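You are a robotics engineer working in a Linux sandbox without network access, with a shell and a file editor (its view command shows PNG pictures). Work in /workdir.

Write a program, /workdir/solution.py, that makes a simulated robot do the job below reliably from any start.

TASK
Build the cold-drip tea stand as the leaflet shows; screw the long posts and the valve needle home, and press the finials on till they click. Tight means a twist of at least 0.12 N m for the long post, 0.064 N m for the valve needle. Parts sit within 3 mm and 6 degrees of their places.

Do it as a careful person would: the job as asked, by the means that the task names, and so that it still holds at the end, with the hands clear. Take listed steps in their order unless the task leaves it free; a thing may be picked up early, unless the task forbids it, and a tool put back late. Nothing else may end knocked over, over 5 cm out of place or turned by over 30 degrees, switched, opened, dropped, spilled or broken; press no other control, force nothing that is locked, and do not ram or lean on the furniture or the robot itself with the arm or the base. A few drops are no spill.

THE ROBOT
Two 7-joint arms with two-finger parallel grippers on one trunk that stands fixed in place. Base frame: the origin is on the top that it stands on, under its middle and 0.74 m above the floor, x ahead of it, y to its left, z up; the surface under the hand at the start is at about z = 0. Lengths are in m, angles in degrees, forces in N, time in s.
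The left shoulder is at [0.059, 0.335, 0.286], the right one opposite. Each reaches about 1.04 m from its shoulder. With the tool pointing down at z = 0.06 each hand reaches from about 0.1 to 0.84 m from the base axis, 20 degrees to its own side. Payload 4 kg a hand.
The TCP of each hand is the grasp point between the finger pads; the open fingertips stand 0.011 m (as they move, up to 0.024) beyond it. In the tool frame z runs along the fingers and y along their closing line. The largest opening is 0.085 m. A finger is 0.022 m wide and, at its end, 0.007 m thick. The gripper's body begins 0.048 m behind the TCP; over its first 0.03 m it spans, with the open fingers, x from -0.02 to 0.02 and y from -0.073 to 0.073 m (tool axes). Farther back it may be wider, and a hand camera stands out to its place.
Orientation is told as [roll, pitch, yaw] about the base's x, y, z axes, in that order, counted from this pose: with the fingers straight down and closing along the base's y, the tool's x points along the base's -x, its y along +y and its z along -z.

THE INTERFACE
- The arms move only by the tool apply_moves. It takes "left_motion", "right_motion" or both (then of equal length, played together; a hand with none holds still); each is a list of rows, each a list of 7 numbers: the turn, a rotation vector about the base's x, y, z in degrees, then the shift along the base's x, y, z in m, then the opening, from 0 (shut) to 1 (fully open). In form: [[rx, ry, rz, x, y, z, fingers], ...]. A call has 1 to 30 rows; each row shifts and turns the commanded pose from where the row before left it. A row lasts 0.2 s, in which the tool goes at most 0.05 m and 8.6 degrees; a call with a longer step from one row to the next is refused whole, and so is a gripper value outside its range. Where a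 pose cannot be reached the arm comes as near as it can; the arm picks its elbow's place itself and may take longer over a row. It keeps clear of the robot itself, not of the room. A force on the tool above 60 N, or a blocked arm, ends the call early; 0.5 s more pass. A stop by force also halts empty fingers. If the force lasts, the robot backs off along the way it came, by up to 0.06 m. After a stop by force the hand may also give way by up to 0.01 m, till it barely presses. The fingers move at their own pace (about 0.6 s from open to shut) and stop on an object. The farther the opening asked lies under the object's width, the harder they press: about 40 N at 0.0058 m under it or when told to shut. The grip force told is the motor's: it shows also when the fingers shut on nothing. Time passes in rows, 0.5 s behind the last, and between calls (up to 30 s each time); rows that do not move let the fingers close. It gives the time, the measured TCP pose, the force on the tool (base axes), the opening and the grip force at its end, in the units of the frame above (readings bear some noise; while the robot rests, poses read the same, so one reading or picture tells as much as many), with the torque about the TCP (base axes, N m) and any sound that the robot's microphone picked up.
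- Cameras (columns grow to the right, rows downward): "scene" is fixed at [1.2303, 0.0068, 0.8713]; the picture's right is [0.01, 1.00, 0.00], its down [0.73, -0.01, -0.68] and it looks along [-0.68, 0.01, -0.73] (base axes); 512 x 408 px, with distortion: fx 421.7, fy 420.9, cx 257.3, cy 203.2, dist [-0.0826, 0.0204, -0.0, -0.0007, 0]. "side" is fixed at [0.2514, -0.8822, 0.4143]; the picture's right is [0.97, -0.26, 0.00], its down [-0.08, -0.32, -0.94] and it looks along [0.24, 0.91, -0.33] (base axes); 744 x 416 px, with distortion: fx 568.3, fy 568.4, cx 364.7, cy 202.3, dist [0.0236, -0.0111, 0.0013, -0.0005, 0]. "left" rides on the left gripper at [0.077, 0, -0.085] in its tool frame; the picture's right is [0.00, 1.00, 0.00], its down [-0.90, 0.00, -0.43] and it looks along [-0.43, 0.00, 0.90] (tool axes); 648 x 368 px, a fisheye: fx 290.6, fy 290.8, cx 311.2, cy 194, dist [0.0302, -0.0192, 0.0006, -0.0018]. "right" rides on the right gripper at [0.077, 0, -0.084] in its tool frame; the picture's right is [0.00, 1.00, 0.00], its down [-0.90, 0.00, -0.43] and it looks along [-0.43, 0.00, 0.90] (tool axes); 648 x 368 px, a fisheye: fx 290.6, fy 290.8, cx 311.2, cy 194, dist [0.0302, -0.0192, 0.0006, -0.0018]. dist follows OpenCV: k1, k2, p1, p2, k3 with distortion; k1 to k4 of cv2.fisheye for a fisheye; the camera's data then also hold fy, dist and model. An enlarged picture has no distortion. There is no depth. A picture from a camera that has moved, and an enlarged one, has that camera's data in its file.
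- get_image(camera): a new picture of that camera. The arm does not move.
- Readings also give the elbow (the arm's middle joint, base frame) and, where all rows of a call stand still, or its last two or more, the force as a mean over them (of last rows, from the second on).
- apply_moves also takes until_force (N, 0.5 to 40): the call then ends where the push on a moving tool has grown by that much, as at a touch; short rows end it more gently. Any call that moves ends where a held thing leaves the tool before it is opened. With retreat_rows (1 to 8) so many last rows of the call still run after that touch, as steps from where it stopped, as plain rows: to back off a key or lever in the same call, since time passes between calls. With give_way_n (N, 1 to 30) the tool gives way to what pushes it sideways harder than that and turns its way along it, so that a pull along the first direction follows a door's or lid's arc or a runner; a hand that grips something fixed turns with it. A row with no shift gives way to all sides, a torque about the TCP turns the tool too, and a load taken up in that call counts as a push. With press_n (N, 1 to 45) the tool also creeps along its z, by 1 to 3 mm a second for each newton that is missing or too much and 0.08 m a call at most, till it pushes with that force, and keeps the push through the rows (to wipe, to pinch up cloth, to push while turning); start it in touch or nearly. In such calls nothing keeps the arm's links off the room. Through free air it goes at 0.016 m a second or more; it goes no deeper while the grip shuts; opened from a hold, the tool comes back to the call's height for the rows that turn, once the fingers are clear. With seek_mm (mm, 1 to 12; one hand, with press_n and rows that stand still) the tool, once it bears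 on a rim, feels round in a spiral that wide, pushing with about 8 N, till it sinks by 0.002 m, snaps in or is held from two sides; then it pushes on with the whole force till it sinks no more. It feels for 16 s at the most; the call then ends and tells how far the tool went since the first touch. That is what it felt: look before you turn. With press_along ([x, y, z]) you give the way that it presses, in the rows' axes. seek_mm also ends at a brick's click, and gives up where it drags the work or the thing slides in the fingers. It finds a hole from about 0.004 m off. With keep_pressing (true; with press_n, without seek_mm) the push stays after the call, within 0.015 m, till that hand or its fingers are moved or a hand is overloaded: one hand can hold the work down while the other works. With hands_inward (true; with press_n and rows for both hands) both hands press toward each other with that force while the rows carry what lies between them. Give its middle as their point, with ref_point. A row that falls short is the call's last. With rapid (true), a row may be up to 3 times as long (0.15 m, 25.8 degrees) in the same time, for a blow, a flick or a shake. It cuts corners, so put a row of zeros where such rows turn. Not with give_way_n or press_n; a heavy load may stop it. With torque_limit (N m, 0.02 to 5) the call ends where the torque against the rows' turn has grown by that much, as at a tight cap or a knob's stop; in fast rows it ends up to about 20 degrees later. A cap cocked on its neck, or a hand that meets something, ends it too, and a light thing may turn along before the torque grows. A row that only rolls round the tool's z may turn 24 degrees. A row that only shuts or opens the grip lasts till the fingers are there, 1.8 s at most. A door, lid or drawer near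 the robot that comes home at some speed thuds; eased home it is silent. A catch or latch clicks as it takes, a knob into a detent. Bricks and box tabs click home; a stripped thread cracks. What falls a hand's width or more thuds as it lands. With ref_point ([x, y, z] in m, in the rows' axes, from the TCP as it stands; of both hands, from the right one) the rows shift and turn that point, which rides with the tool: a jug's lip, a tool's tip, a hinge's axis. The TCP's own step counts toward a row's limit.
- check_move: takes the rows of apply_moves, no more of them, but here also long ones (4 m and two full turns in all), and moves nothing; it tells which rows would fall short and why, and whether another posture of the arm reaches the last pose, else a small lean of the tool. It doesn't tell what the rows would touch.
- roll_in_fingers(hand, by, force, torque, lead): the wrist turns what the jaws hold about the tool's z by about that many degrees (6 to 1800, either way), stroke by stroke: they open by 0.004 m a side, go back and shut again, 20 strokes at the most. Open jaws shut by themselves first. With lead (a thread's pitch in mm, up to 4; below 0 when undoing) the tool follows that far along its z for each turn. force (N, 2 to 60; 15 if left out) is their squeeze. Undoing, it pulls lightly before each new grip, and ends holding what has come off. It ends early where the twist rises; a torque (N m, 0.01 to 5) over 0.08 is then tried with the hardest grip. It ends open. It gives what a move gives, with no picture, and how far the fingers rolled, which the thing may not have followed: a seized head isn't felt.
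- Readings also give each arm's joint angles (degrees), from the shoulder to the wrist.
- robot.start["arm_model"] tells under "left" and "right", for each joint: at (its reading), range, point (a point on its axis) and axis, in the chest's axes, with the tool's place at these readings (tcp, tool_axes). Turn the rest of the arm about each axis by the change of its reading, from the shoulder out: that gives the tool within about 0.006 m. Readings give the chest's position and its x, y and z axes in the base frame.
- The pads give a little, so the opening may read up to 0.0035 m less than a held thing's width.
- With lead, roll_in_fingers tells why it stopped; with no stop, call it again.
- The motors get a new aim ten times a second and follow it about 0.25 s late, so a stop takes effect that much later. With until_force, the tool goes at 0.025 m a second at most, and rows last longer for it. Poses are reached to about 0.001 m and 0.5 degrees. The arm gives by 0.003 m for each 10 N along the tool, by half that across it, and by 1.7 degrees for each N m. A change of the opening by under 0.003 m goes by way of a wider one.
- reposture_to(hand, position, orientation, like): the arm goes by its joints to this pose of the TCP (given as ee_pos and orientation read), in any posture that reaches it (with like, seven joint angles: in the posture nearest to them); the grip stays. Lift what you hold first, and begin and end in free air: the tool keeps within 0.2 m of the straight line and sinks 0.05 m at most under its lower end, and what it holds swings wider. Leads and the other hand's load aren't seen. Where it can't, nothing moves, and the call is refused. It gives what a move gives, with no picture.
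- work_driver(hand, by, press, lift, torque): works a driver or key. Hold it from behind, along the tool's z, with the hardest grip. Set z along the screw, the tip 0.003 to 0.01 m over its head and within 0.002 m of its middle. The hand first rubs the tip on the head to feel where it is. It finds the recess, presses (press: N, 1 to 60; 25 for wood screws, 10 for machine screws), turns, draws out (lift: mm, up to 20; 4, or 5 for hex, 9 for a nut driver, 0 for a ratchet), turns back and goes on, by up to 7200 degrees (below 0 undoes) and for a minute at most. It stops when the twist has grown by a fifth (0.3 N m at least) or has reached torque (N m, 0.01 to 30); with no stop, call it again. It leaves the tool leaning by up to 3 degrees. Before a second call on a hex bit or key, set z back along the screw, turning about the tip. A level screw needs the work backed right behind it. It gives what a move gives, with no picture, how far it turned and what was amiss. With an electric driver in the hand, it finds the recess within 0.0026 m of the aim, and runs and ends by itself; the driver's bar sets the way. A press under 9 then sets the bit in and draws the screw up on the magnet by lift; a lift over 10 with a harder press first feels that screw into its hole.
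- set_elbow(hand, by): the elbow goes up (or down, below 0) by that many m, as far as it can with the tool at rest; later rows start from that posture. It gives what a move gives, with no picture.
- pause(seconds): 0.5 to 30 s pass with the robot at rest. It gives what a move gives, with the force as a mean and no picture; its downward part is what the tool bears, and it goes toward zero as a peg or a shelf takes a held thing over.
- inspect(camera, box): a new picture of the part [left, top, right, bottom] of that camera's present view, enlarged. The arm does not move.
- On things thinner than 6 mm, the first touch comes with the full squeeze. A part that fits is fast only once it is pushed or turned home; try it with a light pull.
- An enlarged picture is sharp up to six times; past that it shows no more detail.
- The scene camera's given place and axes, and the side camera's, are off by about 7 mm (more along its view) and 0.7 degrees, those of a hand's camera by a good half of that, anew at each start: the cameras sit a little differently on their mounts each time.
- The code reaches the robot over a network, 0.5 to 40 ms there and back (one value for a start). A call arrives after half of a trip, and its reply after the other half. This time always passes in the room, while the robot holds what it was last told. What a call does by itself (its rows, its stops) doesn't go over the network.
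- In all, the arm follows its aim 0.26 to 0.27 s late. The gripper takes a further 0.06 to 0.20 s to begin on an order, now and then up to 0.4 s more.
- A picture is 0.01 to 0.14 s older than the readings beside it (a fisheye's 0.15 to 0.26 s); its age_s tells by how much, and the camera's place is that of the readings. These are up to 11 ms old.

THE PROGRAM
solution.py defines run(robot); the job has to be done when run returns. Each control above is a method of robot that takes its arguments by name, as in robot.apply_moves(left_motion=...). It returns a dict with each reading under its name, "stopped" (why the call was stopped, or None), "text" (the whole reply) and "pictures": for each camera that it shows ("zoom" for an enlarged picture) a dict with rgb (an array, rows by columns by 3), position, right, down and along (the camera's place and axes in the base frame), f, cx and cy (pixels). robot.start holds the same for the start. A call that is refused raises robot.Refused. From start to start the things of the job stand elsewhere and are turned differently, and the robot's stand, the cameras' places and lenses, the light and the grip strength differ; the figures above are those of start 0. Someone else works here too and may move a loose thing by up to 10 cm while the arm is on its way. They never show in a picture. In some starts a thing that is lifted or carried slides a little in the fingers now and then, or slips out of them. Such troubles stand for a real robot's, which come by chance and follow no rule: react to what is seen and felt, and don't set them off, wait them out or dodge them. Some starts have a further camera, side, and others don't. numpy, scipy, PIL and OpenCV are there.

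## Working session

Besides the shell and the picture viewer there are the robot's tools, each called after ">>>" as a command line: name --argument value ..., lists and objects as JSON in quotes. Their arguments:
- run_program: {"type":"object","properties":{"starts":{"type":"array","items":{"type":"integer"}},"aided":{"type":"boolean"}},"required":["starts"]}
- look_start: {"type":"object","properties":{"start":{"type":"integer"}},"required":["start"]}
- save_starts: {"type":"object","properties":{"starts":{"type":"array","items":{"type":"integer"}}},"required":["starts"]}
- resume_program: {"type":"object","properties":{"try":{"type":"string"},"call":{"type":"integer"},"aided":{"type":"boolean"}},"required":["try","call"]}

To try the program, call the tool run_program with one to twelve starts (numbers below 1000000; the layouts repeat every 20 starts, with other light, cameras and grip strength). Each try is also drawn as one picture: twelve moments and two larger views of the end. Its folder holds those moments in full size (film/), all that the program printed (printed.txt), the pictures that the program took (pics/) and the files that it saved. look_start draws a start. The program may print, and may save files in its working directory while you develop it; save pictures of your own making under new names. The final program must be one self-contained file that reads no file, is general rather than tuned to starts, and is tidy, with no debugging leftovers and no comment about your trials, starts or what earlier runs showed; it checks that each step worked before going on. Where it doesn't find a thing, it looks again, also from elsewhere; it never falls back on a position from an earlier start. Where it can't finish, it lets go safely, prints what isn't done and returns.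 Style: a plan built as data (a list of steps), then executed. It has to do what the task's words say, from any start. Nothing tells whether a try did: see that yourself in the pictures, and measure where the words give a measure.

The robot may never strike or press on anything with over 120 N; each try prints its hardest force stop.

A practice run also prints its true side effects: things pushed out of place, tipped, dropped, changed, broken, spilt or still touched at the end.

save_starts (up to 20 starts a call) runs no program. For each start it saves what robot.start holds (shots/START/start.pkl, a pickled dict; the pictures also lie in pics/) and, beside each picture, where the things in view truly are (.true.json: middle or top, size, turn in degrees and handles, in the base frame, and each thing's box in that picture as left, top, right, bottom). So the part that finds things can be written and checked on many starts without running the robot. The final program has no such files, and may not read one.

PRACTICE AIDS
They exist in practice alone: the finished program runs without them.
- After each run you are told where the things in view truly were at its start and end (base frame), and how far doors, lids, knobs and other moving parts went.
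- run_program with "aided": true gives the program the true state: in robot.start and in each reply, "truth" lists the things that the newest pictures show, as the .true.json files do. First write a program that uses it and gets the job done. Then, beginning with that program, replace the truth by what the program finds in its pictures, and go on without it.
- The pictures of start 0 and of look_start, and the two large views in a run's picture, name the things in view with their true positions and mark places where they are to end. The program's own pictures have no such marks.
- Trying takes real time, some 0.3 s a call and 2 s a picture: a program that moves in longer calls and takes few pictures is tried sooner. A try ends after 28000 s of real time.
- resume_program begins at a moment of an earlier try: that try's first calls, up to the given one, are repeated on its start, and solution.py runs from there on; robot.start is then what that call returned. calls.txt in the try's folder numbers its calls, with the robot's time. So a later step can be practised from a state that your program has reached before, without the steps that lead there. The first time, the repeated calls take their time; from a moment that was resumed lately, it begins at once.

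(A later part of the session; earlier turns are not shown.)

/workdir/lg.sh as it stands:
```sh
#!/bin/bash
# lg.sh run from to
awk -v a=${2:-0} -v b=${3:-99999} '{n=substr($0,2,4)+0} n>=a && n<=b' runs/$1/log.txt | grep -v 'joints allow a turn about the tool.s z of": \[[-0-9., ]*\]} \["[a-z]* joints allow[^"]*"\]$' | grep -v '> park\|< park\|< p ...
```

```bash
cd /workdir && for r in 189 190; do echo == $r; n=$(grep -n "> fit" runs/021_start$r/log.txt | grep -i tank | head -1); ls runs/021_start$r/ck1[45]* ; a=$(ls runs/021_start$r/ck14* | sed 's/.*_\([0-9]*\).pkl/\1/'); b=$(ls runs/021_start$r/ck15* | sed 's/.*_\([0-9]*\).pkl/\1/'); W=190 ./lg.sh 021_start$r $a $b | grep -v "choose_grasp"; done
```

```text
== 189
runs/021_start189/ck14_568.pkl
runs/021_start189/ck15_586.pkl
[ 568 1012.9] look left [431. -0. 236.] r110 dist168 f410
[ 568 1012.9] fit measure_stand q0.88 d [-0.1 -0.1 0. ] rot [-0. -0. 0.]
[ 568 1012.9] fit measure_seat q0.00 d [0. 0. 0.] rot [-0. 0. 0.]
[ 568 1012.9] < measure_seat job(st4 m0 t0) view568 (431.5,-0.4,216.0 h44.8) = (430.6,-0.9,216.0 h44.8)
[ 568 1012.9] fit check_fit q0.93 d [ 0.7 0.2 -0.1] rot [-0.2 0.9 0. ]
[ 568 1012.9] < check_fit = None
[ 568 1012.9] < carry_out = True cpu2.2
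[ 568 1012.9] > carry_out tank@0,197
[ 568 1012.9] > fetch job(st0 m0 t0)
[ 568 1012.9] > pick left tank(603.0,-1.5,10.0 h-0.2)s0.54 Grasp(t0 o74 held(0.0,0.0,65.7 z=(0.000,0.000,-1.000) h180.0))
[ 570 1018.1] apply L n16 d[ 210.3 9.1 -170. ] -> [602.9 -2.8 142. ] [ 0.1 0.1 -166.8] w74.3 g0 F[-0.6 -0.7 -0.5] Tz0.00 
[ 571 1018.1] look left [603. -2. 48.] r67 dist197 f912
[ 571 1018.1] fit confirm q0.90 d [ 0.4 -0.2 0.2] rot [ 0. 0. -0.1]
[ 571 1018.1] < confirm left tank(603.0,-1.5,10.0 h-0.2)s0.54 = True
[ 572 1019.8] apply L n5 d[ -1.6 -0.2 -24.8] {'until_force': 4.0} -> [602.1 -2.4 115.7] [ 0.1 0.1 -167.3] w74.3 g0 F[ 1.2 -0.2 0.5] Tz0.00 
[ 573 1021.9] apply L n8 d[ -0.4 0.4 -39.9] {'until_force': 4.0} -> [600.8 -1.4 76.3] [ 0.1 0.1 -167.3] w74.3 g0 F[-1. -0.5 0.3] Tz-0.01 
[ 574 1023.3] apply L n2 d[0. 0. 0.] -> [600.8 -1.5 76.9] [ 0.1 0.2 -167.3] w56.2 g38 F[ 0.1 0.5 -0.9] Tz-0.03 
[ 575 1025.4] apply L n8 d[ 0. 0. 65.] -> [601. -1.2 141.7] [ 0.1 0.2 -167.4] w56.2 g39 F[ 0.5 -0.9 0. ] Tz0.03 
[ 575 1025.4] > insert job(st0 m0 t0)
[ 577 1028.5] apply L n11 d[-156.1 43.7 174.8] -> [443.6 42.8 316.2] [ 0.1 0.6 -165.3] w56.2 g38 F[ 0. -0.4 -0.6] Tz0.02 
[ 578 1028.5] look left [485. 52. 266.] r110 dist143 f344
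[ 578 1028.5] fit trial q0.80 d [-0.2 -0.3 0.9] rot [-0.4 -0.1 -0. ]
[ 578 1028.5] held (0.1,-0.1,65.8 z=(0.003,-0.006,-1.000) h180.0)
[ 578 1028.5] < hover left list24 0.042 = [(484.6,52.3,207.0 h-165.2),view578]
[ 578 1028.5] fit measure_stand q0.80 d [-0.1 0.3 -0. ] rot [0. 0. 0.]
[ 578 1028.5] fit measure_seat q0.89 d [ 0. -0. -0.] rot [0. 0. 0.]
[ 578 1028.5] < measure_seat job(st0 m1 t0) view578 (444.3,43.0,250.4 z=(-0.009,0.006,1.000) h-165.3) = (484.8,52.1,207.0 h44.8)
[ 579 1031.1] apply L n9 d[39.4 9.5 -0.9] {'until_force': 4.0} -> [484.9 51.9 315.3] [ -0.5 0.6 -165.3] w56.2 g38 F[-0.1 0. -0.1] Tz-0.01 
[ 580 1032.8] apply L n6 d[ -0.2 -0.4 -28.5] {'until_force': 4.0} -> [484.2 50.8 287.7] [ -0.5 0.1 -165.3] w56.2 g39 F[-0.5 -0.6 -0.2] Tz-0.01 
[ 581 1035.2] apply L n10 d[ 0.3 0.4 -18.6] {'until_force': 4.0} -> [484.6 51.2 273.7] [ -0.5 0.1 -165.3] w56.2 g39 F[-0.6 0.6 0.1] Tz-0.03 STOP  10 (left hand)
[ 581 1035.2] < insert = None
[ 581 1035.2] > check_fit job(st2 m0 t0)
[ 582 1036.4] apply L n2 d[0. 0. 0.1] -> [484.6 51.2 273.7] [ -0.5 0.1 -165.3] w69.0 g0 F[-0.3 0.5 0.1] Tz0.00 
[ 583 1038.7] apply L n9 d[ 0. 0. 78.3] -> [484.4 51.6 353.1] [ -0.5 0.1 -165.3] w69.0 g0 F[ 0.2 -0.7 0.6] Tz0.01 
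[ 585 1039.9] apply L n3 d[-38.8 -8.8 5. ] -> [446.2 43. 359. ] [ 0. 0. -165.3] w69.0 g0 F[-1. 1.2 -0.4] Tz0.02 
[ 586 1039.9] look left [485. 53. 282.] r110 dist168 f411
[ 586 1039.9] fit measure_stand q0.72 d [ 0.2 -0. 0. ] rot [0. 0. 0.]
[ 586 1039.9] fit measure_seat q0.77 d [ 0. -0.1 0. ] rot [-0. 0. 0.]
[ 586 1039.9] < measure_seat job(st2 m0 t0) view586 (484.5,52.6,207.0 h44.8) = (485.1,52.1,207.0 h44.9)
[ 586 1039.9] fit check_fit q0.89 d [-0.9 -0.4 0.1] rot [-0.2 0.4 -0. ]
[ 586 1039.9] < check_fit = None
[ 586 1039.9] < carry_out = True cpu2.3
[ 586 1039.9] > carry_out needle@0,210
[ 586 1039.9] > fetch job(st0 m0 t0)
[ 586 1039.9] > pick left needle(770.3,224.4,10.0 z=(0.007,-0.004,1.000) h0.0)s0.52 Grasp(t10 o36 held(-15.7,0.0,94.4 z=(0.174,0.000,-0.985) h180.0))
== 190
runs/021_start190/ck14_487.pkl
runs/021_start190/ck15_508.pkl
[ 487 908.8] look right [432. 0. 236.] r110 dist164 f403
[ 487 908.8] fit measure_stand q0.79 d [-0.9 0.9 -0. ] rot [-0. 0. 0.2]
[ 487 908.8] fit measure_seat q0.00 d [0. 0. 0.] rot [-0. 0. 0.]
[ 487 908.8] < measure_seat job(st4 m0 t0) view487 (431.9,0.3,216.0 h44.8) = (430.5,-0.3,216.0 h45.0)
[ 487 908.8] fit check_fit q0.82 d [ 0.1 -0.1 -0. ] rot [0.6 0.1 0. ]
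[ 487 908.8] < check_fit = None
[ 487 908.8] < carry_out = True cpu7.5
[ 487 908.8] > carry_out tank@0,197
[ 487 908.8] > fetch job(st0 m0 t0)
[ 487 908.8] > pick left tank(687.3,259.2,10.0 h-0.1)s0.49 Grasp(t0 o74 held(0.0,0.0,65.7 z=(0.000,0.000,-1.000) h180.0))
[ 489 913.2] apply R n14 d[ 40.1 -494.7 81. ] -> [ 472.3 -455.6 389.6] [ 0. -0.4 162.9] w33.8 g0 F[ 0.1 0.6 -0.1] Tz0.01 
[ 491 916.4] apply L n13 d[ 215.7 -195.4 -251.1] -> [687.4 261.7 137.4] [ -0.5 -0.2 -159.1] w74.0 g0 F[-0.3 -0.7 -0.6] Tz0.04 
[ 492 916.4] look left [687. 259. 48.] r67 dist195 f896
[ 492 916.4] fit confirm q0.90 d [ 0.4 0.4 -0. ] rot [-0. -0. 0.1]
[ 492 916.4] < confirm left tank(687.3,259.2,10.0 h-0.1)s0.49 = True
[ 493 918.2] apply L n6 d[ -1.6 -1.6 -25. ] {'until_force': 4.0} -> [685.7 257.6 112.6] [ -0.5 -0.2 -159.1] w74.0 g0 F[0.1 0.4 0.8] Tz0.00 
[ 494 920.3] apply L n8 d[ 0. -0. -38.1] {'until_force': 4.0} -> [686.6 258.4 73.3] [ -0.4 -0.2 -159.1] w74.0 g0 F[-0.7 0.6 -0.3] Tz0.00 
[ 495 921.6] apply L n2 d[0. 0. 0.] -> [686.7 258.4 73.7] [ -0.4 -0.2 -158.7] w55.6 g44 F[-0.8 0.5 0.1] Tz-0.01 
[ 496 924.0] apply L n9 d[ 0. 0. 65.] -> [686.7 258.5 138.5] [ -0.4 -0.2 -158.7] w55.6 g45 F[ 0.5 0.3 -0.1] Tz-0.01 
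[ 496 924.0] > insert job(st0 m0 t0)
[ 498 928.1] apply L n17 d[-238.9 -214. 172. ] -> [447.3 44. 311.8] [ -0.6 -0.5 -164. ] w55.6 g44 F[ 0.3 -0.4 -0.2] Tz0.01 
[ 499 928.1] look left [484. 54. 265.] r110 dist140 f333
[ 499 928.1] fit trial q0.81 d [0.4 0.3 0.8] rot [ 0.3 0.2 -0. ]
[ 499 928.1] held (-0.5,0.4,62.9 z=(-0.001,-0.001,-1.000) h-179.4)
[ 499 928.1] < hover left list24 0.042 = [(484.2,54.1,207.0 h-165.0),view499]
[ 499 928.1] fit measure_stand q0.77 d [ 1. -1. 0.] rot [-0. 0. 0.1]
[ 499 928.1] fit measure_seat q0.77 d [0. 0. 0.] rot [-0. 0. 0.]
[ 499 928.1] < measure_seat job(st0 m1 t0) view499 (446.2,43.9,248.9 z=(0.010,-0.007,1.000) h-164.6) = (484.5,52.7,207.0 h45.1)
[ 500 930.5] apply L n8 d[38. 9.7 -0.8] {'until_force': 4.0} -> [485.9 54.7 310.5] [ -0.2 -0.1 -163.4] w55.6 g45 F[-0.2 -0.5 -0.3] Tz-0.01 
[ 501 932.2] apply L n6 d[ -1. -1.5 -26.6] {'until_force': 4.0} -> [484.3 53.2 283.4] [ -0.2 -0.1 -163.9] w55.6 g44 F[-0.7 -0.5 -0.9] Tz-0.01 
[ 502 934.6] apply L n9 d[ 0.4 0. -17.7] {'until_force': 4.0} -> [484.1 52.3 271.1] [ -0.2 -0.1 -164. ] w55.6 g45 F[ 0. -0.2 0.2] Tz0.02 STOP  9 (left hand)
[ 503 935.3] apply L n1 d[1. 0.8 0. ] {'until_force': 2.5} -> [485. 53.5 271. ] [ -0.1 -0.1 -163.9] w55.6 g44 F[-0.1 -0.2 0.7] Tz-0.03 
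[ 503 935.3] < insert = None
[ 503 935.3] > check_fit job(st2 m0 t0)
[ 504 936.7] apply L n2 d[ 0. 0. -0.] -> [484.9 53.5 270.9] [ -0.1 -0.1 -164.2] w67.6 g0 F[-0.3 0.7 -1.1] Tz-0.01 
[ 505 939.2] apply L n10 d[ 0. 0. 81.1] -> [485.5 54.2 352.7] [ -0.1 -0.1 -164.2] w67.6 g0 F[ 0.8 -0.5 0. ] Tz0.01 
[ 507 940.3] apply L n3 d[-38.2 -11.3 5. ] -> [446.9 42.3 358.6] [ -0.1 0. -164.2] w67.6 g0 F[ 0.1 0.1 -0.5] Tz-0.04 
[ 508 940.3] look left [485. 53. 282.] r110 dist169 f410
[ 508 940.3] fit measure_stand q0.67 d [-0.3 0.1 -0. ] rot [0. 0. 0.1]
[ 508 940.3] fit <genexpr> q0.13 d [-0.2 0.4 -0. ] rot [ 0. 0. -0.3]
[ 508 940.3] fit <genexpr> q0.25 d [ 1.4 -0.3 -0. ] rot [0. 0. 1.1]
[ 508 940.3] fit <genexpr> q0.67 d [-0.4 0.1 -0. ] rot [0. 0. 0.1]
[ 508 940.3] fit <genexpr> q0.21 d [ 1.3 -0.2 -0. ] rot [-0. 0. -1.5]
[ 508 940.3] fit <genexpr> q0.14 d [ 0.3 -0.5 0. ] rot [-0. 0. -0.6]
[ 508 940.3] fit measure_seat q0.74 d [ 0.1 -0.1 -0. ] rot [0. 0. 0.]
[ 508 940.3] < measure_seat job(st2 m0 t0) view508 (485.2,53.1,207.0 h45.1) = (484.1,52.8,207.0 h45.2) cpu1.9
[ 508 940.3] fit check_fit q0.87 d [0. 0.3 0.7] rot [-0. 0.3 0. ]
[ 508 940.3] < check_fit = None cpu2.1
[ 508 940.3] < carry_out = True cpu3.5
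[ 508 940.3] > carry_out needle@0,210
[ 508 940.3] > fetch job(st0 m0 t0)
[ 508 940.3] > pick left needle(771.6,227.2,10.1 z=(0.002,-0.022,1.000) h-0.1)s0.58 Grasp(t10 o36 held(-15.7,0.0,94.4 z=(0.174,0.000,-0.985) h180.0))
```

```bash
cd /workdir && ls runs/021_start190/ | head -40; head -c 1500 runs/021_start190/printed.txt
```

```text
calls.txt
ck01_76.pkl
ck02_128.pkl
ck03_181.pkl
ck04_214.pkl
ck05_235.pkl
ck06_253.pkl
ck07_276.pkl
ck08_297.pkl
ck09_318.pkl
ck10_337.pkl
ck11_409.pkl
ck12_430.pkl
ck13_458.pkl
ck14_487.pkl
ck15_508.pkl
ck16_565.pkl
ck17_585.pkl
film
film.png
log.txt
pics
printed.txt
solution.py
texts.txt
views.pkl
[585] The stand is built.
clock 1106 calls 588 cpu 123 mem 188
```

```bash
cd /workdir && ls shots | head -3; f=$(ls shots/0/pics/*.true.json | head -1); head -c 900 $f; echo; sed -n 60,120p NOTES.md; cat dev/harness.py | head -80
```

```text
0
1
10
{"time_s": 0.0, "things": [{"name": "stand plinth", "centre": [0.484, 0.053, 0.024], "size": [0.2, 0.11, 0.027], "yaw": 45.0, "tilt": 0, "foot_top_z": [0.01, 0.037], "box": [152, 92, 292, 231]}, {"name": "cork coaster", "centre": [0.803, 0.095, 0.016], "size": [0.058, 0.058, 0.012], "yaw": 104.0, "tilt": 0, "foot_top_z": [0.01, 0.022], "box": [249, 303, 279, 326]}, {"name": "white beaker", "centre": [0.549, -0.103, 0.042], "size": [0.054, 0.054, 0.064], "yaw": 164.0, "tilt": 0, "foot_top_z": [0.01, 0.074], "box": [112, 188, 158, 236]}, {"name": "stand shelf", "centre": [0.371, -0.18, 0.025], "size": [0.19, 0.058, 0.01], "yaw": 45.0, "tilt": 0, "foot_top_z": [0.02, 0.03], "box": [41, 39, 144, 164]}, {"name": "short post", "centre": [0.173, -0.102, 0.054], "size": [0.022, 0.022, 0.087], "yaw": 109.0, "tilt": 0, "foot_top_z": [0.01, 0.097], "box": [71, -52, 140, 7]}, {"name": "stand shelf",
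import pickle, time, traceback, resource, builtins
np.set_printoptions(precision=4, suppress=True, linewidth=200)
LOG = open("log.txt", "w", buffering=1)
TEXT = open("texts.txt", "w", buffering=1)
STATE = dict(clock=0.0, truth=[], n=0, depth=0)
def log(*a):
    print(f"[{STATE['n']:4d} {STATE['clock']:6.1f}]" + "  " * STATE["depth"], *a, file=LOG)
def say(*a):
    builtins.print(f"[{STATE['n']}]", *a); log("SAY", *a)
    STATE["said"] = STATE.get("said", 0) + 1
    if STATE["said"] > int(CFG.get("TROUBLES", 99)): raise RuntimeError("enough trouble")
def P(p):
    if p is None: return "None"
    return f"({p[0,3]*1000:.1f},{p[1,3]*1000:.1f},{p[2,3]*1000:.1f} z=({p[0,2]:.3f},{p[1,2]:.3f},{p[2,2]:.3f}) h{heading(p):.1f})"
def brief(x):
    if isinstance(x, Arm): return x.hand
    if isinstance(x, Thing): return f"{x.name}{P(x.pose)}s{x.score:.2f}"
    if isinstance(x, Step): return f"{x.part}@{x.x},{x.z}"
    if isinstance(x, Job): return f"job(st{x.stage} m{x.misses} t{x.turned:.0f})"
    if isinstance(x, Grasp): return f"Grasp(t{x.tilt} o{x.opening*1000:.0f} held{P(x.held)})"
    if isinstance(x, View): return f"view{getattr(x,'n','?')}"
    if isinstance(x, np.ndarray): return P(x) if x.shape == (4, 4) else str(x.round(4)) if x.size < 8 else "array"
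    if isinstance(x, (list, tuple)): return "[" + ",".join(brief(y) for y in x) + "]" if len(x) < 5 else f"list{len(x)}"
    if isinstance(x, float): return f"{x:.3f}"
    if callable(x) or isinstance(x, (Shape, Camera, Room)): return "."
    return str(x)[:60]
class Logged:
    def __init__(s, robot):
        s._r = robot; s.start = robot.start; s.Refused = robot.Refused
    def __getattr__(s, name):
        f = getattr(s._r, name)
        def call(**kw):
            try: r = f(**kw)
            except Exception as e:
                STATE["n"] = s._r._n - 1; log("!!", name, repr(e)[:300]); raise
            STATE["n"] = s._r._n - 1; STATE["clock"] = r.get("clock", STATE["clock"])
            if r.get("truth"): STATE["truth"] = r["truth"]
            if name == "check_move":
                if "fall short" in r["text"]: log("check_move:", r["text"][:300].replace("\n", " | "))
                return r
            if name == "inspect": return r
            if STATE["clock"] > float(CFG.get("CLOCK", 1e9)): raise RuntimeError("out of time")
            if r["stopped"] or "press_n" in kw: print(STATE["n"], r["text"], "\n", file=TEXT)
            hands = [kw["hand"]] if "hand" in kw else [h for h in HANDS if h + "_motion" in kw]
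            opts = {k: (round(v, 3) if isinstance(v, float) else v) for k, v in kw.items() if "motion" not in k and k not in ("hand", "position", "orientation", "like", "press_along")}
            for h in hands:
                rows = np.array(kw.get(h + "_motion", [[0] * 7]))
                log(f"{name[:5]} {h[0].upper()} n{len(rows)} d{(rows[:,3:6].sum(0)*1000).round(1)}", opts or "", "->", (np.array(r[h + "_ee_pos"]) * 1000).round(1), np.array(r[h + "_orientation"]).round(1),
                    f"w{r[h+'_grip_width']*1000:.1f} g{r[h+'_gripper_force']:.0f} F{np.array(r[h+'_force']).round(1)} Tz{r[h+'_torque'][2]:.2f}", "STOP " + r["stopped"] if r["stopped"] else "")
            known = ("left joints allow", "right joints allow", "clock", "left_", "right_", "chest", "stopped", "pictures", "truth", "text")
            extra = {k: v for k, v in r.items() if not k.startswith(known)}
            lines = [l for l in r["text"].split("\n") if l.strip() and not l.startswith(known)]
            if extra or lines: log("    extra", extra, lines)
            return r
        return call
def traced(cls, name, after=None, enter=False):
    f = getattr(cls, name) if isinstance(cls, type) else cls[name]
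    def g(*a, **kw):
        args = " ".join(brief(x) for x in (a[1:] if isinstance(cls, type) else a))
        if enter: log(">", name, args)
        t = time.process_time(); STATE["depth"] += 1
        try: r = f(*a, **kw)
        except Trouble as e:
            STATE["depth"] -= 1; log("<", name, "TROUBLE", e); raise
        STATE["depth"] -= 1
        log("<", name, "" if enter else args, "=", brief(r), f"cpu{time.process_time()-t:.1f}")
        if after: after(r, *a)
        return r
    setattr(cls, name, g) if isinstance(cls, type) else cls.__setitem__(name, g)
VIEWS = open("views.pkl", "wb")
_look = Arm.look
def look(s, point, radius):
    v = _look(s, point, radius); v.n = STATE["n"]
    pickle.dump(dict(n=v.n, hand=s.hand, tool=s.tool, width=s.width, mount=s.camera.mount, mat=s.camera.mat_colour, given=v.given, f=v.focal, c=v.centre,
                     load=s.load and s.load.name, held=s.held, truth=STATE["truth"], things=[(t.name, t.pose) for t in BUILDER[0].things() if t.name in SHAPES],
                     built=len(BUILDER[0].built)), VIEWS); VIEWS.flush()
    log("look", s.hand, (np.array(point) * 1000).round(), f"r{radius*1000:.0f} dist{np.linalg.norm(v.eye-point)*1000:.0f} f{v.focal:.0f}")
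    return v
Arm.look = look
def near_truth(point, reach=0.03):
```

```bash
cd /workdir && a=$(ls runs/021_start190/ck15* | sed 's/.*_\([0-9]*\).pkl/\1/'); W=190 ./lg.sh 021_start190 $a 590 | grep -v "choose_grasp"
```

```text
[ 508 940.3] look left [485. 53. 282.] r110 dist169 f410
[ 508 940.3] fit measure_stand q0.67 d [-0.3 0.1 -0. ] rot [0. 0. 0.1]
[ 508 940.3] fit <genexpr> q0.13 d [-0.2 0.4 -0. ] rot [ 0. 0. -0.3]
[ 508 940.3] fit <genexpr> q0.25 d [ 1.4 -0.3 -0. ] rot [0. 0. 1.1]
[ 508 940.3] fit <genexpr> q0.67 d [-0.4 0.1 -0. ] rot [0. 0. 0.1]
[ 508 940.3] fit <genexpr> q0.21 d [ 1.3 -0.2 -0. ] rot [-0. 0. -1.5]
[ 508 940.3] fit <genexpr> q0.14 d [ 0.3 -0.5 0. ] rot [-0. 0. -0.6]
[ 508 940.3] fit measure_seat q0.74 d [ 0.1 -0.1 -0. ] rot [0. 0. 0.]
[ 508 940.3] < measure_seat job(st2 m0 t0) view508 (485.2,53.1,207.0 h45.1) = (484.1,52.8,207.0 h45.2) cpu1.9
[ 508 940.3] fit check_fit q0.87 d [0. 0.3 0.7] rot [-0. 0.3 0. ]
[ 508 940.3] < check_fit = None cpu2.1
[ 508 940.3] < carry_out = True cpu3.5
[ 508 940.3] > carry_out needle@0,210
[ 508 940.3] > fetch job(st0 m0 t0)
[ 508 940.3] > pick left needle(771.6,227.2,10.1 z=(0.002,-0.022,1.000) h-0.1)s0.58 Grasp(t10 o36 held(-15.7,0.0,94.4 z=(0.174,0.000,-0.985) h180.0))
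[ 510 947.5] apply L n18 d[ 324.1 183.1 -186.3] -> [770.8 224.8 169.6] [ -1.2 9.7 168.8] w36.4 g0 F[ 0.6 -0.2 0.3] Tz-0.01 
[ 511 947.5] look left [772. 226. 55.] r66 dist223 f1063
[ 511 947.5] fit confirm q0.81 d [-0.4 -1. 0. ] rot [-0.8 0.4 0. ]
[ 511 947.5] < confirm left needle(771.6,227.2,10.1 z=(0.002,-0.022,1.000) h-0.1)s0.58 = True
[ 512 949.3] apply L n6 d[ -1.8 0.4 -25. ] {'until_force': 4.0} -> [769.2 226.2 145.7] [ -0.5 9.2 169. ] w36.4 g0 F[ 0.1 0.2 -0.1] Tz-0.02 
[ 513 951.5] apply L n8 d[ -0.1 -0.3 -40. ] {'until_force': 4.0} -> [769.3 226.4 105.9] [ -0.5 9.2 169. ] w36.4 g0 F[ 0.5 -0.1 -0.4] Tz-0.01 
[ 514 952.8] apply L n2 d[0. 0. 0.] -> [769.3 226.4 106. ] [ -0.5 9.2 169. ] w17.7 g45 F[ 0. -0.1 -0.3] Tz-0.02 
[ 515 954.9] apply L n8 d[ 0. 0. 65.] -> [769.8 225.4 171.4] [ -0.5 9.2 169. ] w17.7 g45 F[-0.1 0.3 0. ] Tz-0.01 
[ 515 954.9] > insert job(st0 m0 t0)
[ 517 959.2] apply L n18 d[-323.6 -162.2 225.2] -> [445.9 63.7 396.9] [ -0.3 9.9 165.2] w17.7 g45 F[ 0.4 -0.3 -0.7] Tz0.00 
[ 518 959.2] look left [485. 53. 306.] r110 dist192 f469
[ 518 959.2] fit trial q0.90 d [-1.1 0.2 0.1] rot [0.2 0.5 0. ]
[ 518 959.2] held (-16.5,0.4,94.4 z=(0.179,-0.001,-0.984) h-179.9)
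[ 518 959.2] < hover left list24 0.077 = [(484.9,53.2,223.0 h165.2),view518]
[ 518 959.2] fit measure_stand q0.76 d [-0.3 -0.3 0. ] rot [ 0. 0. -0.]
[ 518 959.2] fit measure_seat q0.86 d [ 0.5 0.7 -0. ] rot [-0. 0. -0.]
[ 518 959.2] < measure_seat job(st0 m1 t0) view518 (445.9,63.8,301.1 z=(0.006,-0.005,1.000) h165.2) = (484.3,53.5,223.0 h45.2)
[ 519 961.6] apply L n8 d[38.4 -9.7 -0.1] {'until_force': 4.0} -> [484.3 54.1 395.6] [ 0.1 10. 165.3] w17.7 g45 F[-0.4 -0.5 0.2] Tz0.01 
[ 520 964.7] apply L n13 d[ -0.5 -0.2 -61.8] {'until_force': 4.0} -> [484.3 52.8 334.4] [ -0.2 10.4 165.2] w17.7 g45 F[-0.5 0.1 -0.7] Tz0.01 
[ 521 967.3] apply L n10 d[ -0.3 0.6 -19.3] {'until_force': 4.0} -> [483.7 54.9 319.4] [ -0.2 10.5 165.2] w17.7 g45 F[ 1. -1.3 0.7] Tz-0.04 STOP  10 (left hand)
[ 521 967.3] < insert = None
[ 521 967.3] > check_fit job(st2 m0 t0)
[ 522 968.5] apply L n2 d[ 0. 0. -0.1] -> [483.7 54.6 318.3] [ -0.2 10.5 165.2] w29.1 g0 F[ 0. -0.3 0. ] Tz0.00 
[ 523 970.6] apply L n8 d[ 0. 0. 64.7] -> [483.4 55.5 383.7] [ -0.2 10.5 165.2] w29.1 g0 F[-0.2 -0.4 0. ] Tz0.01 
[ 525 971.7] apply L n3 d[-37.9 8.6 5. ] -> [445. 63.7 388.9] [ 0.1 0.1 165.2] w29.1 g0 F[0.1 0.1 0.2] Tz-0.03 
[ 526 971.7] look left [485. 53. 313.] r110 dist168 f408
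[ 526 971.7] fit measure_stand q0.69 d [-0.6 1.1 -0.1] rot [0. 0. 0.]
[ 526 971.7] fit <genexpr> q0.17 d [-0.5 -0.2 0. ] rot [-0. -0. -0.2]
[ 526 971.7] fit <genexpr> q0.25 d [-0.3 0.8 0. ] rot [0. 0. 1.7]
[ 526 971.7] fit <genexpr> q0.68 d [-0.6 1.2 -0.1] rot [0. 0. 0.]
[ 526 971.7] fit <genexpr> q0.21 d [0.5 0.3 0. ] rot [ 0. 0. -1.]
[ 526 971.7] fit <genexpr> q0.12 d [-0. 1.1 -0. ] rot [ 0. -0. -0.1]
[ 526 971.7] fit measure_seat q0.80 d [ 0.5 0.5 -0. ] rot [-0. 0. -0.]
[ 526 971.7] < measure_seat job(st2 m0 t0) view526 (484.5,52.9,223.0 h45.2) = (483.7,54.4,223.0 h45.2) cpu2.1
[ 526 971.7] fit check_fit q0.82 d [0.4 0. 0.1] rot [-0. -0.2 -0. ]
[ 526 971.7] < check_fit = None cpu2.2
[ 526 971.7] > grip_from_above job(st2 m0 t0)
[ 528 975.2] apply L n2 d[38.2 -8.7 -6.1] -> [484.1 55. 382.5] [ -0.2 -0.1 170.7] w36.4 g0 F[-0.3 0.3 -0.1] Tz0.01 
[ 529 975.2] look left [484. 54. 268.] r66 dist217 f1016
[ 529 975.2] fit confirm q0.96 d [-0.6 0. 0. ] rot [ 0. -0. 0.]
[ 529 975.2] < confirm left needle(484.1,54.4,223.0 h45.2)s1.00 = True
[ 530 976.8] apply L n5 d[ 0.4 0. -25. ] {'until_force': 4.0} -> [484.4 54.8 356.4] [ -0.2 0. 170.7] w36.4 g0 F[ 0.3 -0.8 0.6] Tz0.01 
[ 531 978.9] apply L n8 d[ 0.1 -0.2 -39.7] {'until_force': 4.0} -> [485.1 54.7 316.3] [ -0.2 0. 170.7] w36.4 g0 F[ 0.4 -0.5 -0.2] Tz-0.02 
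[ 532 980.3] apply L n2 d[0. 0. 0.] -> [485.1 54.6 316.6] [ -0.2 0. 170.7] w17.4 g45 F[0.7 0.6 0.2] Tz0.00 
[ 532 980.3] < grip_from_above = None
[ 532 980.3] > screw_home job(st2 m0 t0)
[ 532 980.3] < room_to_turn left needle(484.5,54.5,223.0 h45.2)s1.00 (484.6,54.7,316.6 z=(-0.000,-0.000,-1.000) h-9.3) = [-296,296]
[ 533 981.4] apply L n2 d[ 0. 0. -0.3] -> [485.1 54.7 316.5] [ -0.2 0. 170.7] w29.2 g0 F[ 0.4 0.2 -0.1] Tz0.00 
[ 534 983.1] apply L n5 d[-0.5 0. 0.1] {'rapid': True} -> [483.1 54.4 317. ] [ 0.1 0.2 -112.5] w29.2 g0 F[ 0.2 -0.7 0.3] Tz-0.02 
[ 535 984.4] apply L n2 d[0. 0. 0.] -> [483.2 54.5 316.9] [ 0. 0.2 -112.6] w18.1 g45 F[ 0. -0.2 -0.3] Tz-0.02 
[ 536 991.2] apply L n30 d[0. 0. 0.] {'press_n': np.float64(10.0), 'torque_limit': 0.09} -> [484.8 54.4 315.9] [-0.2 -0.2 39.4] w18.1 g45 F[ 0.3 1.1 10.5] Tz0.02 
[ 536 991.2] < twist 208 8 10.000 0.090 = [208.000,False]
[ 537 992.1] apply L n2 d[0. 0. 3.7] -> [483.7 54.2 312.8] [-0.2 -0.2 39.4] w30.1 g0 F[ 0.2 -0.6 0.7] Tz0.00 
[ 538 996.2] apply L n11 d[0.9 0.5 3.8] {'rapid': True} -> [484.2 55.4 316.5] [ 0.4 0.2 -110.1] w30.1 g0 F[0.2 0.5 0.1] Tz0.00 
[ 539 997.6] apply L n2 d[0. 0. 0.] -> [484.2 55.4 316.5] [ 0.4 0.2 -110.1] w18.0 g45 F[-0.6 -0.9 -0.2] Tz0.02 
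[ 540 1004.6] apply L n30 d[0. 0. 0.] {'press_n': np.float64(10.0), 'torque_limit': 0.09} -> [484.6 54.4 315.7] [-0.1 0.3 41.9] w18.0 g46 F[-1.3 -1.1 8.9] Tz0.03 
[ 540 1004.6] < twist 208 8 10.000 0.090 = [207.997,False]
[ 541 1005.5] apply L n2 d[0. 0. 3.1] -> [485.1 55.4 312.5] [ 0.3 0.1 41.9] w30.2 g0 F[-0.5 0.7 0.7] Tz0.00 
[ 542 1009.7] apply L n11 d[-0.5 -0.7 4.1] {'rapid': True} -> [484.2 54. 316.8] [ 0.1 0. -105.4] w30.2 g0 F[-0.1 0. -0.1] Tz-0.02 
[ 543 1010.8] apply L n2 d[0. 0. 0.] -> [484.3 55.1 316.5] [ 0.1 0. -105.4] w18.1 g45 F[-0.3 0.5 0.5] Tz0.01 
[ 544 1017.6] apply L n30 d[0. 0. 0.] {'press_n': np.float64(10.0), 'torque_limit': 0.09} -> [484.3 54.3 315.7] [-0.3 0.1 46.5] w18.1 g45 F[-0.8 0. 9.2] Tz0.00 
[ 544 1017.6] < twist 208 8 10.000 0.090 = [208.100,False]
[ 545 1019.0] apply L n2 d[0. 0. 3.2] -> [484. 54.5 312.3] [-0.3 0. 46.4] w30.0 g0 F[-1.1 -0.1 0.5] Tz0.01 
[ 546 1023.1] apply L n11 d[0.6 0.2 4.3] {'rapid': True} -> [484.9 54.3 316.5] [ 0.6 0. -107.4] w30.0 g0 F[-0.8 0.1 -0.5] Tz0.00 
[ 547 1024.5] apply L n2 d[0. 0. 0.] -> [485. 54.4 316.6] [ 0.6 0. -107.4] w17.9 g45 F[-0.5 0.5 0.2] Tz-0.02 
[ 548 1031.5] apply L n30 d[0. 0. 0.] {'press_n': np.float64(10.0), 'torque_limit': 0.09} -> [485.2 54.1 316.3] [ 0. 0. 44.5] w17.9 g45 F[ 0.5 0.4 10. ] Tz0.03 
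[ 548 1031.5] < twist 208 8 10.000 0.090 = [208.099,False]
[ 549 1032.4] apply L n2 d[0. 0. 3.5] -> [484.7 55.1 313.3] [ 0. -0.1 44.5] w30.7 g0 F[ 0. -0.3 0.3] Tz0.01 
[ 550 1036.5] apply L n11 d[-0.1 -0.4 3.3] {'rapid': True} -> [485.5 54.7 315.9] [ 0.4 0.2 -108.9] w30.7 g0 F[ 0.2 -0.5 1.1] Tz0.01 
[ 551 1037.6] apply L n2 d[0. 0. 0.] -> [485.4 54.4 316.1] [ 0.5 0.2 -108.9] w17.5 g45 F[ 0.1 -0.4 0.1] Tz0.02 
[ 552 1044.4] apply L n30 d[0. 0. 0.] {'press_n': np.float64(10.0), 'torque_limit': 0.09} -> [486. 53.7 315.4] [ 0.1 0.1 43.3] w17.5 g44 F[-0.3 0.8 10.6] Tz0.01 
[ 552 1044.4] < twist 208 8 10.000 0.090 = [207.797,False]
[ 553 1045.3] apply L n2 d[0. 0. 3.7] -> [485.7 54. 311.7] [ 0.2 0.2 42.9] w30.2 g0 F[-0.1 -0.1 -0.6] Tz-0.03 
[ 554 1049.4] apply L n11 d[-1.1 0.7 4.9] {'rapid': True} -> [483.7 54.3 317.2] [ 0.4 -0.1 -109. ] w30.2 g0 F[0.4 0. 0.4] Tz-0.02 
[ 555 1050.6] apply L n2 d[0. 0. 0.] -> [483.8 54.3 317.3] [ 0.4 -0.1 -109. ] w17.7 g45 F[ 1.1 -0.5 0.1] Tz0.03 
[ 556 1053.2] apply L n30 d[0. 0. 0.] {'press_n': np.float64(10.0), 'torque_limit': 0.09} -> [484.7 54.3 316.9] [ 0.2 0.1 -146.2] w17.7 g44 F[-0.5 0.5 0.9] Tz0.03 STOP  10 (left hand): the t
[ 556 1053.2] < twist 208 8 10.000 0.090 = [37.200,True]
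[ 557 1054.3] apply L n2 d[0. 0. 0.] -> [484.7 54.3 316.8] [ 0.2 0.1 -146.2] w29.9 g0 F[0.8 0.9 0. ] Tz0.01 
[ 558 1055.9] apply L n4 d[-0.1 0.4 -0.2] {'rapid': True} -> [485.1 54. 316.5] [ 0.2 -0.3 -90.9] w29.9 g0 F[-0.6 0.4 -0.1] Tz-0.02 
[ 559 1057.4] apply L n2 d[0. 0. 0.] -> [485.1 54. 316.6] [ 0.2 -0.3 -90.9] w17.8 g45 F[ 0.6 0.4 -0.1] Tz0.02 
[ 560 1059.1] apply L n30 d[0. 0. 0.] {'press_n': np.float64(10.0), 'torque_limit': 0.09} -> [485.5 53.9 316.7] [ 0.1 -0.2 -91.7] w17.8 g45 F[-0.3 -0.1 0.7] Tz0.01 STOP  6 (left hand): the t
[ 560 1059.1] < twist 208 3 10.000 0.090 = [0.800,True]
[ 560 1059.1] < screw_home = None
[ 560 1059.1] > check_fit job(st4 m0 t1078)
[ 561 1060.2] apply L n2 d[0. 0. 0.] -> [485.5 53.9 316.6] [ 0.1 -0.2 -91.7] w30.1 g0 F[-0.3 0.4 -0.7] Tz0.02 
[ 562 1062.3] apply L n8 d[ 0. 0. 66.4] -> [485.9 53.5 383.2] [ 0.1 -0.2 -91.7] w30.1 g0 F[ 0.2 0.7 -0.6] Tz0.00 
[ 564 1063.5] apply L n3 d[ -2.8 -39.8 5. ] -> [483. 13.7 386.8] [ 0.1 -0.1 -91.6] w30.1 g0 F[-0.1 0.4 0.3] Tz-0.02 
[ 565 1063.5] look left [484. 54. 313.] r110 dist166 f402
[ 565 1063.5] fit measure_stand q0.48 d [ 0.2 -1.1 0. ] rot [0. 0. 0.1]
[ 565 1063.5] fit <genexpr> q0.15 d [-0.5 -0.6 -0. ] rot [-0. 0. -0.3]
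[ 565 1063.5] fit <genexpr> q0.22 d [ 0.3 -0.2 -0. ] rot [-0. -0. 1.1]
[ 565 1063.5] fit <genexpr> q0.65 d [-0.8 -0.1 0.1] rot [ 0. 0. -0.2]
[ 565 1063.5] fit <genexpr> q0.21 d [-0.4 -0.3 0. ] rot [-0. 0. -0.2]
[ 565 1063.5] fit <genexpr> q0.18 d [-0.3 -0.1 0. ] rot [ 0. -0. -1.1]
[ 565 1063.5] fit measure_seat q0.82 d [ 0.1 0.9 -0. ] rot [-0. 0. -0.]
[ 565 1063.5] < measure_seat job(st4 m0 t1078) view565 (483.9,54.1,223.0 h45.2) = (485.0,54.7,220.0 h45.0) cpu1.8
[ 565 1063.5] fit check_fit q0.91 d [-0.1 0.4 0.1] rot [-0. 0.3 -0. ]
[ 565 1063.5] < check_fit = None cpu2.0
[ 565 1063.5] < carry_out = True cpu6.3
[ 565 1063.5] > carry_out lid@0,266
[ 565 1063.5] > fetch job(st0 m0 t0)
[ 565 1063.5] > pick left lid(779.0,334.1,-0.0 h0.0)s0.67 Grasp(t10 o74 held(-4.3,0.0,30.8 z=(0.174,0.000,-0.985) h180.0))
[ 567 1070.2] apply L n17 d[ 295.3 319.6 -292. ] -> [776.5 335.3 96.5] [ -0.1 10.1 -156.5] w74.1 g0 F[-0.2 0.5 -0.1] Tz0.02 
[ 568 1070.2] look left [779. 334. 8.] r49 dist198 f1262
[ 568 1070.2] fit confirm q0.89 d [-0. -0.3 0.1] rot [-0. 0. 0.]
[ 568 1070.2] < confirm left lid(779.0,334.1,-0.0 h0.0)s0.67 = True
[ 569 1072.1] apply L n6 d[ -3. -3.3 -24.9] {'until_force': 4.0} -> [774.5 329.8 70.7] [ -0.1 10.1 -156.5] w74.1 g0 F[ 0. -0.6 0. ] Tz0.00 
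[ 570 1074.2] apply L n8 d[ 0.3 0.4 -39.8] {'until_force': 4.0} -> [773.8 330.8 29.8] [ -0.1 10.1 -156.5] w74.1 g0 F[-0.7 -1.3 0.5] Tz-0.01 
[ 571 1075.8] apply L n2 d[0. 0. 0.] -> [774.6 331.1 31. ] [ -0.1 10.2 -156.5] w55.1 g45 F[ 0.4 -0.1 2.1] Tz0.02 
[ 572 1078.6] apply L n11 d[ 0. 0. 65.] -> [775.8 330.3 97.2] [ -0.1 9.9 -156.5] w55.1 g44 F[0. 0.7 0.1] Tz0.02 
[ 572 1078.6] > insert job(st0 m0 t0)
[ 574 1083.6] apply L n20 d[-329.2 -287. 256.8] -> [445.7 43.8 354.1] [ 0. 10.3 -165.1] w55.1 g45 F[ 0. -0.9 -0.2] Tz-0.02 
[ 575 1083.6] look left [486. 54. 307.] r110 dist149 f357
[ 575 1083.6] fit trial q0.86 d [-0.1 -0. -0.1] rot [-0. 0.1 0. ]
[ 575 1083.6] held (-4.4,0.3,30.7 z=(0.179,-0.001,-0.984) h179.9)
[ 575 1083.6] < hover left list24 0.046 = [(485.6,54.0,276.0 h-165.0),view575]
[ 575 1083.6] fit measure_stand q0.60 d [ 0.4 0.1 -0. ] rot [ 0. 0. -0.1]
[ 575 1083.6] fit <genexpr> q0.16 d [0.1 0.2 0. ] rot [ 0. 0. -0.2]
[ 575 1083.6] fit <genexpr> q0.22 d [ 0.1 -0.1 -0. ] rot [0. 0. 0.1]
[ 575 1083.6] fit <genexpr> q0.62 d [0.4 0.1 0. ] rot [ 0. 0. -0.1]
[ 575 1083.6] fit <genexpr> q0.32 d [-1.1 0.7 -0. ] rot [-0. -0. -1.2]
[ 575 1083.6] fit <genexpr> q0.19 d [-0. 0.3 -0. ] rot [0. 0. 0.3]
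[ 575 1083.6] fit measure_seat q0.84 d [-0.3 0.6 0. ] rot [-0. -0. -0.]
[ 575 1083.6] < measure_seat job(st0 m1 t0) view575 (446.9,43.8,323.1 z=(-0.000,0.001,1.000) h-165.0) = (485.1,54.5,276.0 h44.9) cpu2.0
[ 576 1087.7] apply L n8 d[38.1 11. 0.1] {'until_force': 4.0} -> [484.7 55.1 353.8] [ 0. 10.3 -165.1] w55.1 g45 F[-0.1 -0.3 0. ] Tz0.02 
[ 577 1089.8] apply L n8 d[ -0.8 -0.7 -35.8] {'until_force': 4.0} -> [483.3 53.8 316.5] [ 0. 10.3 -165.1] w55.1 g45 F[-0.3 0.5 0.3] Tz0.00 
[ 578 1092.1] apply L n8 d[ 0.4 0.4 -14.1] {'until_force': 4.0} -> [483.7 54.3 306.9] [ 0. 10.2 -165.1] w55.1 g44 F[-0.6 0.7 0.6] Tz-0.02 STOP  8 (left hand)
[ 579 1092.8] apply L n1 d[ 0.6 -0. 0. ] {'until_force': 2.5} -> [483.6 54.3 306.9] [ 0. 10.3 -165.1] w55.1 g44 F[-0.4 0. 0.8] Tz0.01 
[ 580 1093.5] apply L n1 d[ 0.7 -0. 0. ] {'until_force': 2.5} -> [484.2 54.4 307.2] [ 0. 10.2 -165.1] w55.1 g45 F[-0.3 -1.3 -0.2] Tz0.03 
[ 580 1093.5] < insert = None cpu2.5
[ 580 1093.5] > check_fit job(st2 m0 t0)
[ 581 1095.2] apply L n2 d[0. 0. 0.3] -> [484.3 54.4 307.1] [ 0. 10.2 -165.1] w67.2 g0 F[0.3 0.2 0.6] Tz0.02 
[ 582 1097.1] apply L n7 d[ 0. 0. 55.4] -> [484.9 54.4 362.5] [ 0.1 10.2 -165.1] w67.2 g0 F[-0.6 -0.7 0.3] Tz0.00 
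[ 584 1098.3] apply L n3 d[-36.9 -10.6 5. ] -> [447.2 42.4 367.6] [ 0. 0.2 -165.1] w67.2 g0 F[-0.6 0.4 0.3] Tz-0.01 
[ 585 1098.3] look left [486. 54. 293.] r110 dist167 f406
[ 585 1098.3] fit measure_stand q0.55 d [-1. 0. -0.] rot [0. 0. 0.]
[ 585 1098.3] fit <genexpr> q0.11 d [-0.3 -0.5 0. ] rot [0. 0. 0.]
[ 585 1098.3] fit <genexpr> q0.25 d [-0.1 0.1 -0. ] rot [-0. 0. 1.7]
[ 585 1098.3] fit <genexpr> q0.53 d [ 0.7 -0. -0. ] rot [ 0. 0. -0.3]
[ 585 1098.3] fit <genexpr> q0.22 d [ 0.3 -0.2 0. ] rot [ 0. 0. -1.7]
[ 585 1098.3] fit <genexpr> q0.13 d [-0.5 -0.3 0. ] rot [-0. -0. -0.3]
[ 585 1098.3] fit measure_seat q0.74 d [-0.2 0.1 0. ] rot [-0. -0. -0.]
[ 585 1098.3] < measure_seat job(st2 m0 t0) view585 (486.0,54.1,276.0 h44.9) = (484.2,54.1,276.0 h44.9) cpu1.9
[ 585 1098.3] fit check_fit q0.96 d [ 0.7 0.7 -0.1] rot [0. 0.1 0. ]
[ 585 1098.3] < check_fit = None cpu2.1
[ 585 1098.3] < carry_out = True cpu5.7
[ 585 1098.3] SAY The stand is built.
[ 585 1098.3] > finish 
[ 587 1103.4] apply L n12 d[ 24.3 410.8 24.3] -> [471.5 454.1 391.5] [ 0.1 0. -163.3] w67.2 g0 F[-0.1 0.4 -0.5] Tz-0.02 
[ 588 1106.5] repos L n1 d[0 0 0] -> [471.5 454. 391.8] [ -0.1 -0.1 -163. ] w67.2 g0 F[-0.6 0. 0.8] Tz-0.01 
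[ 588 1106.5] < finish = None
```

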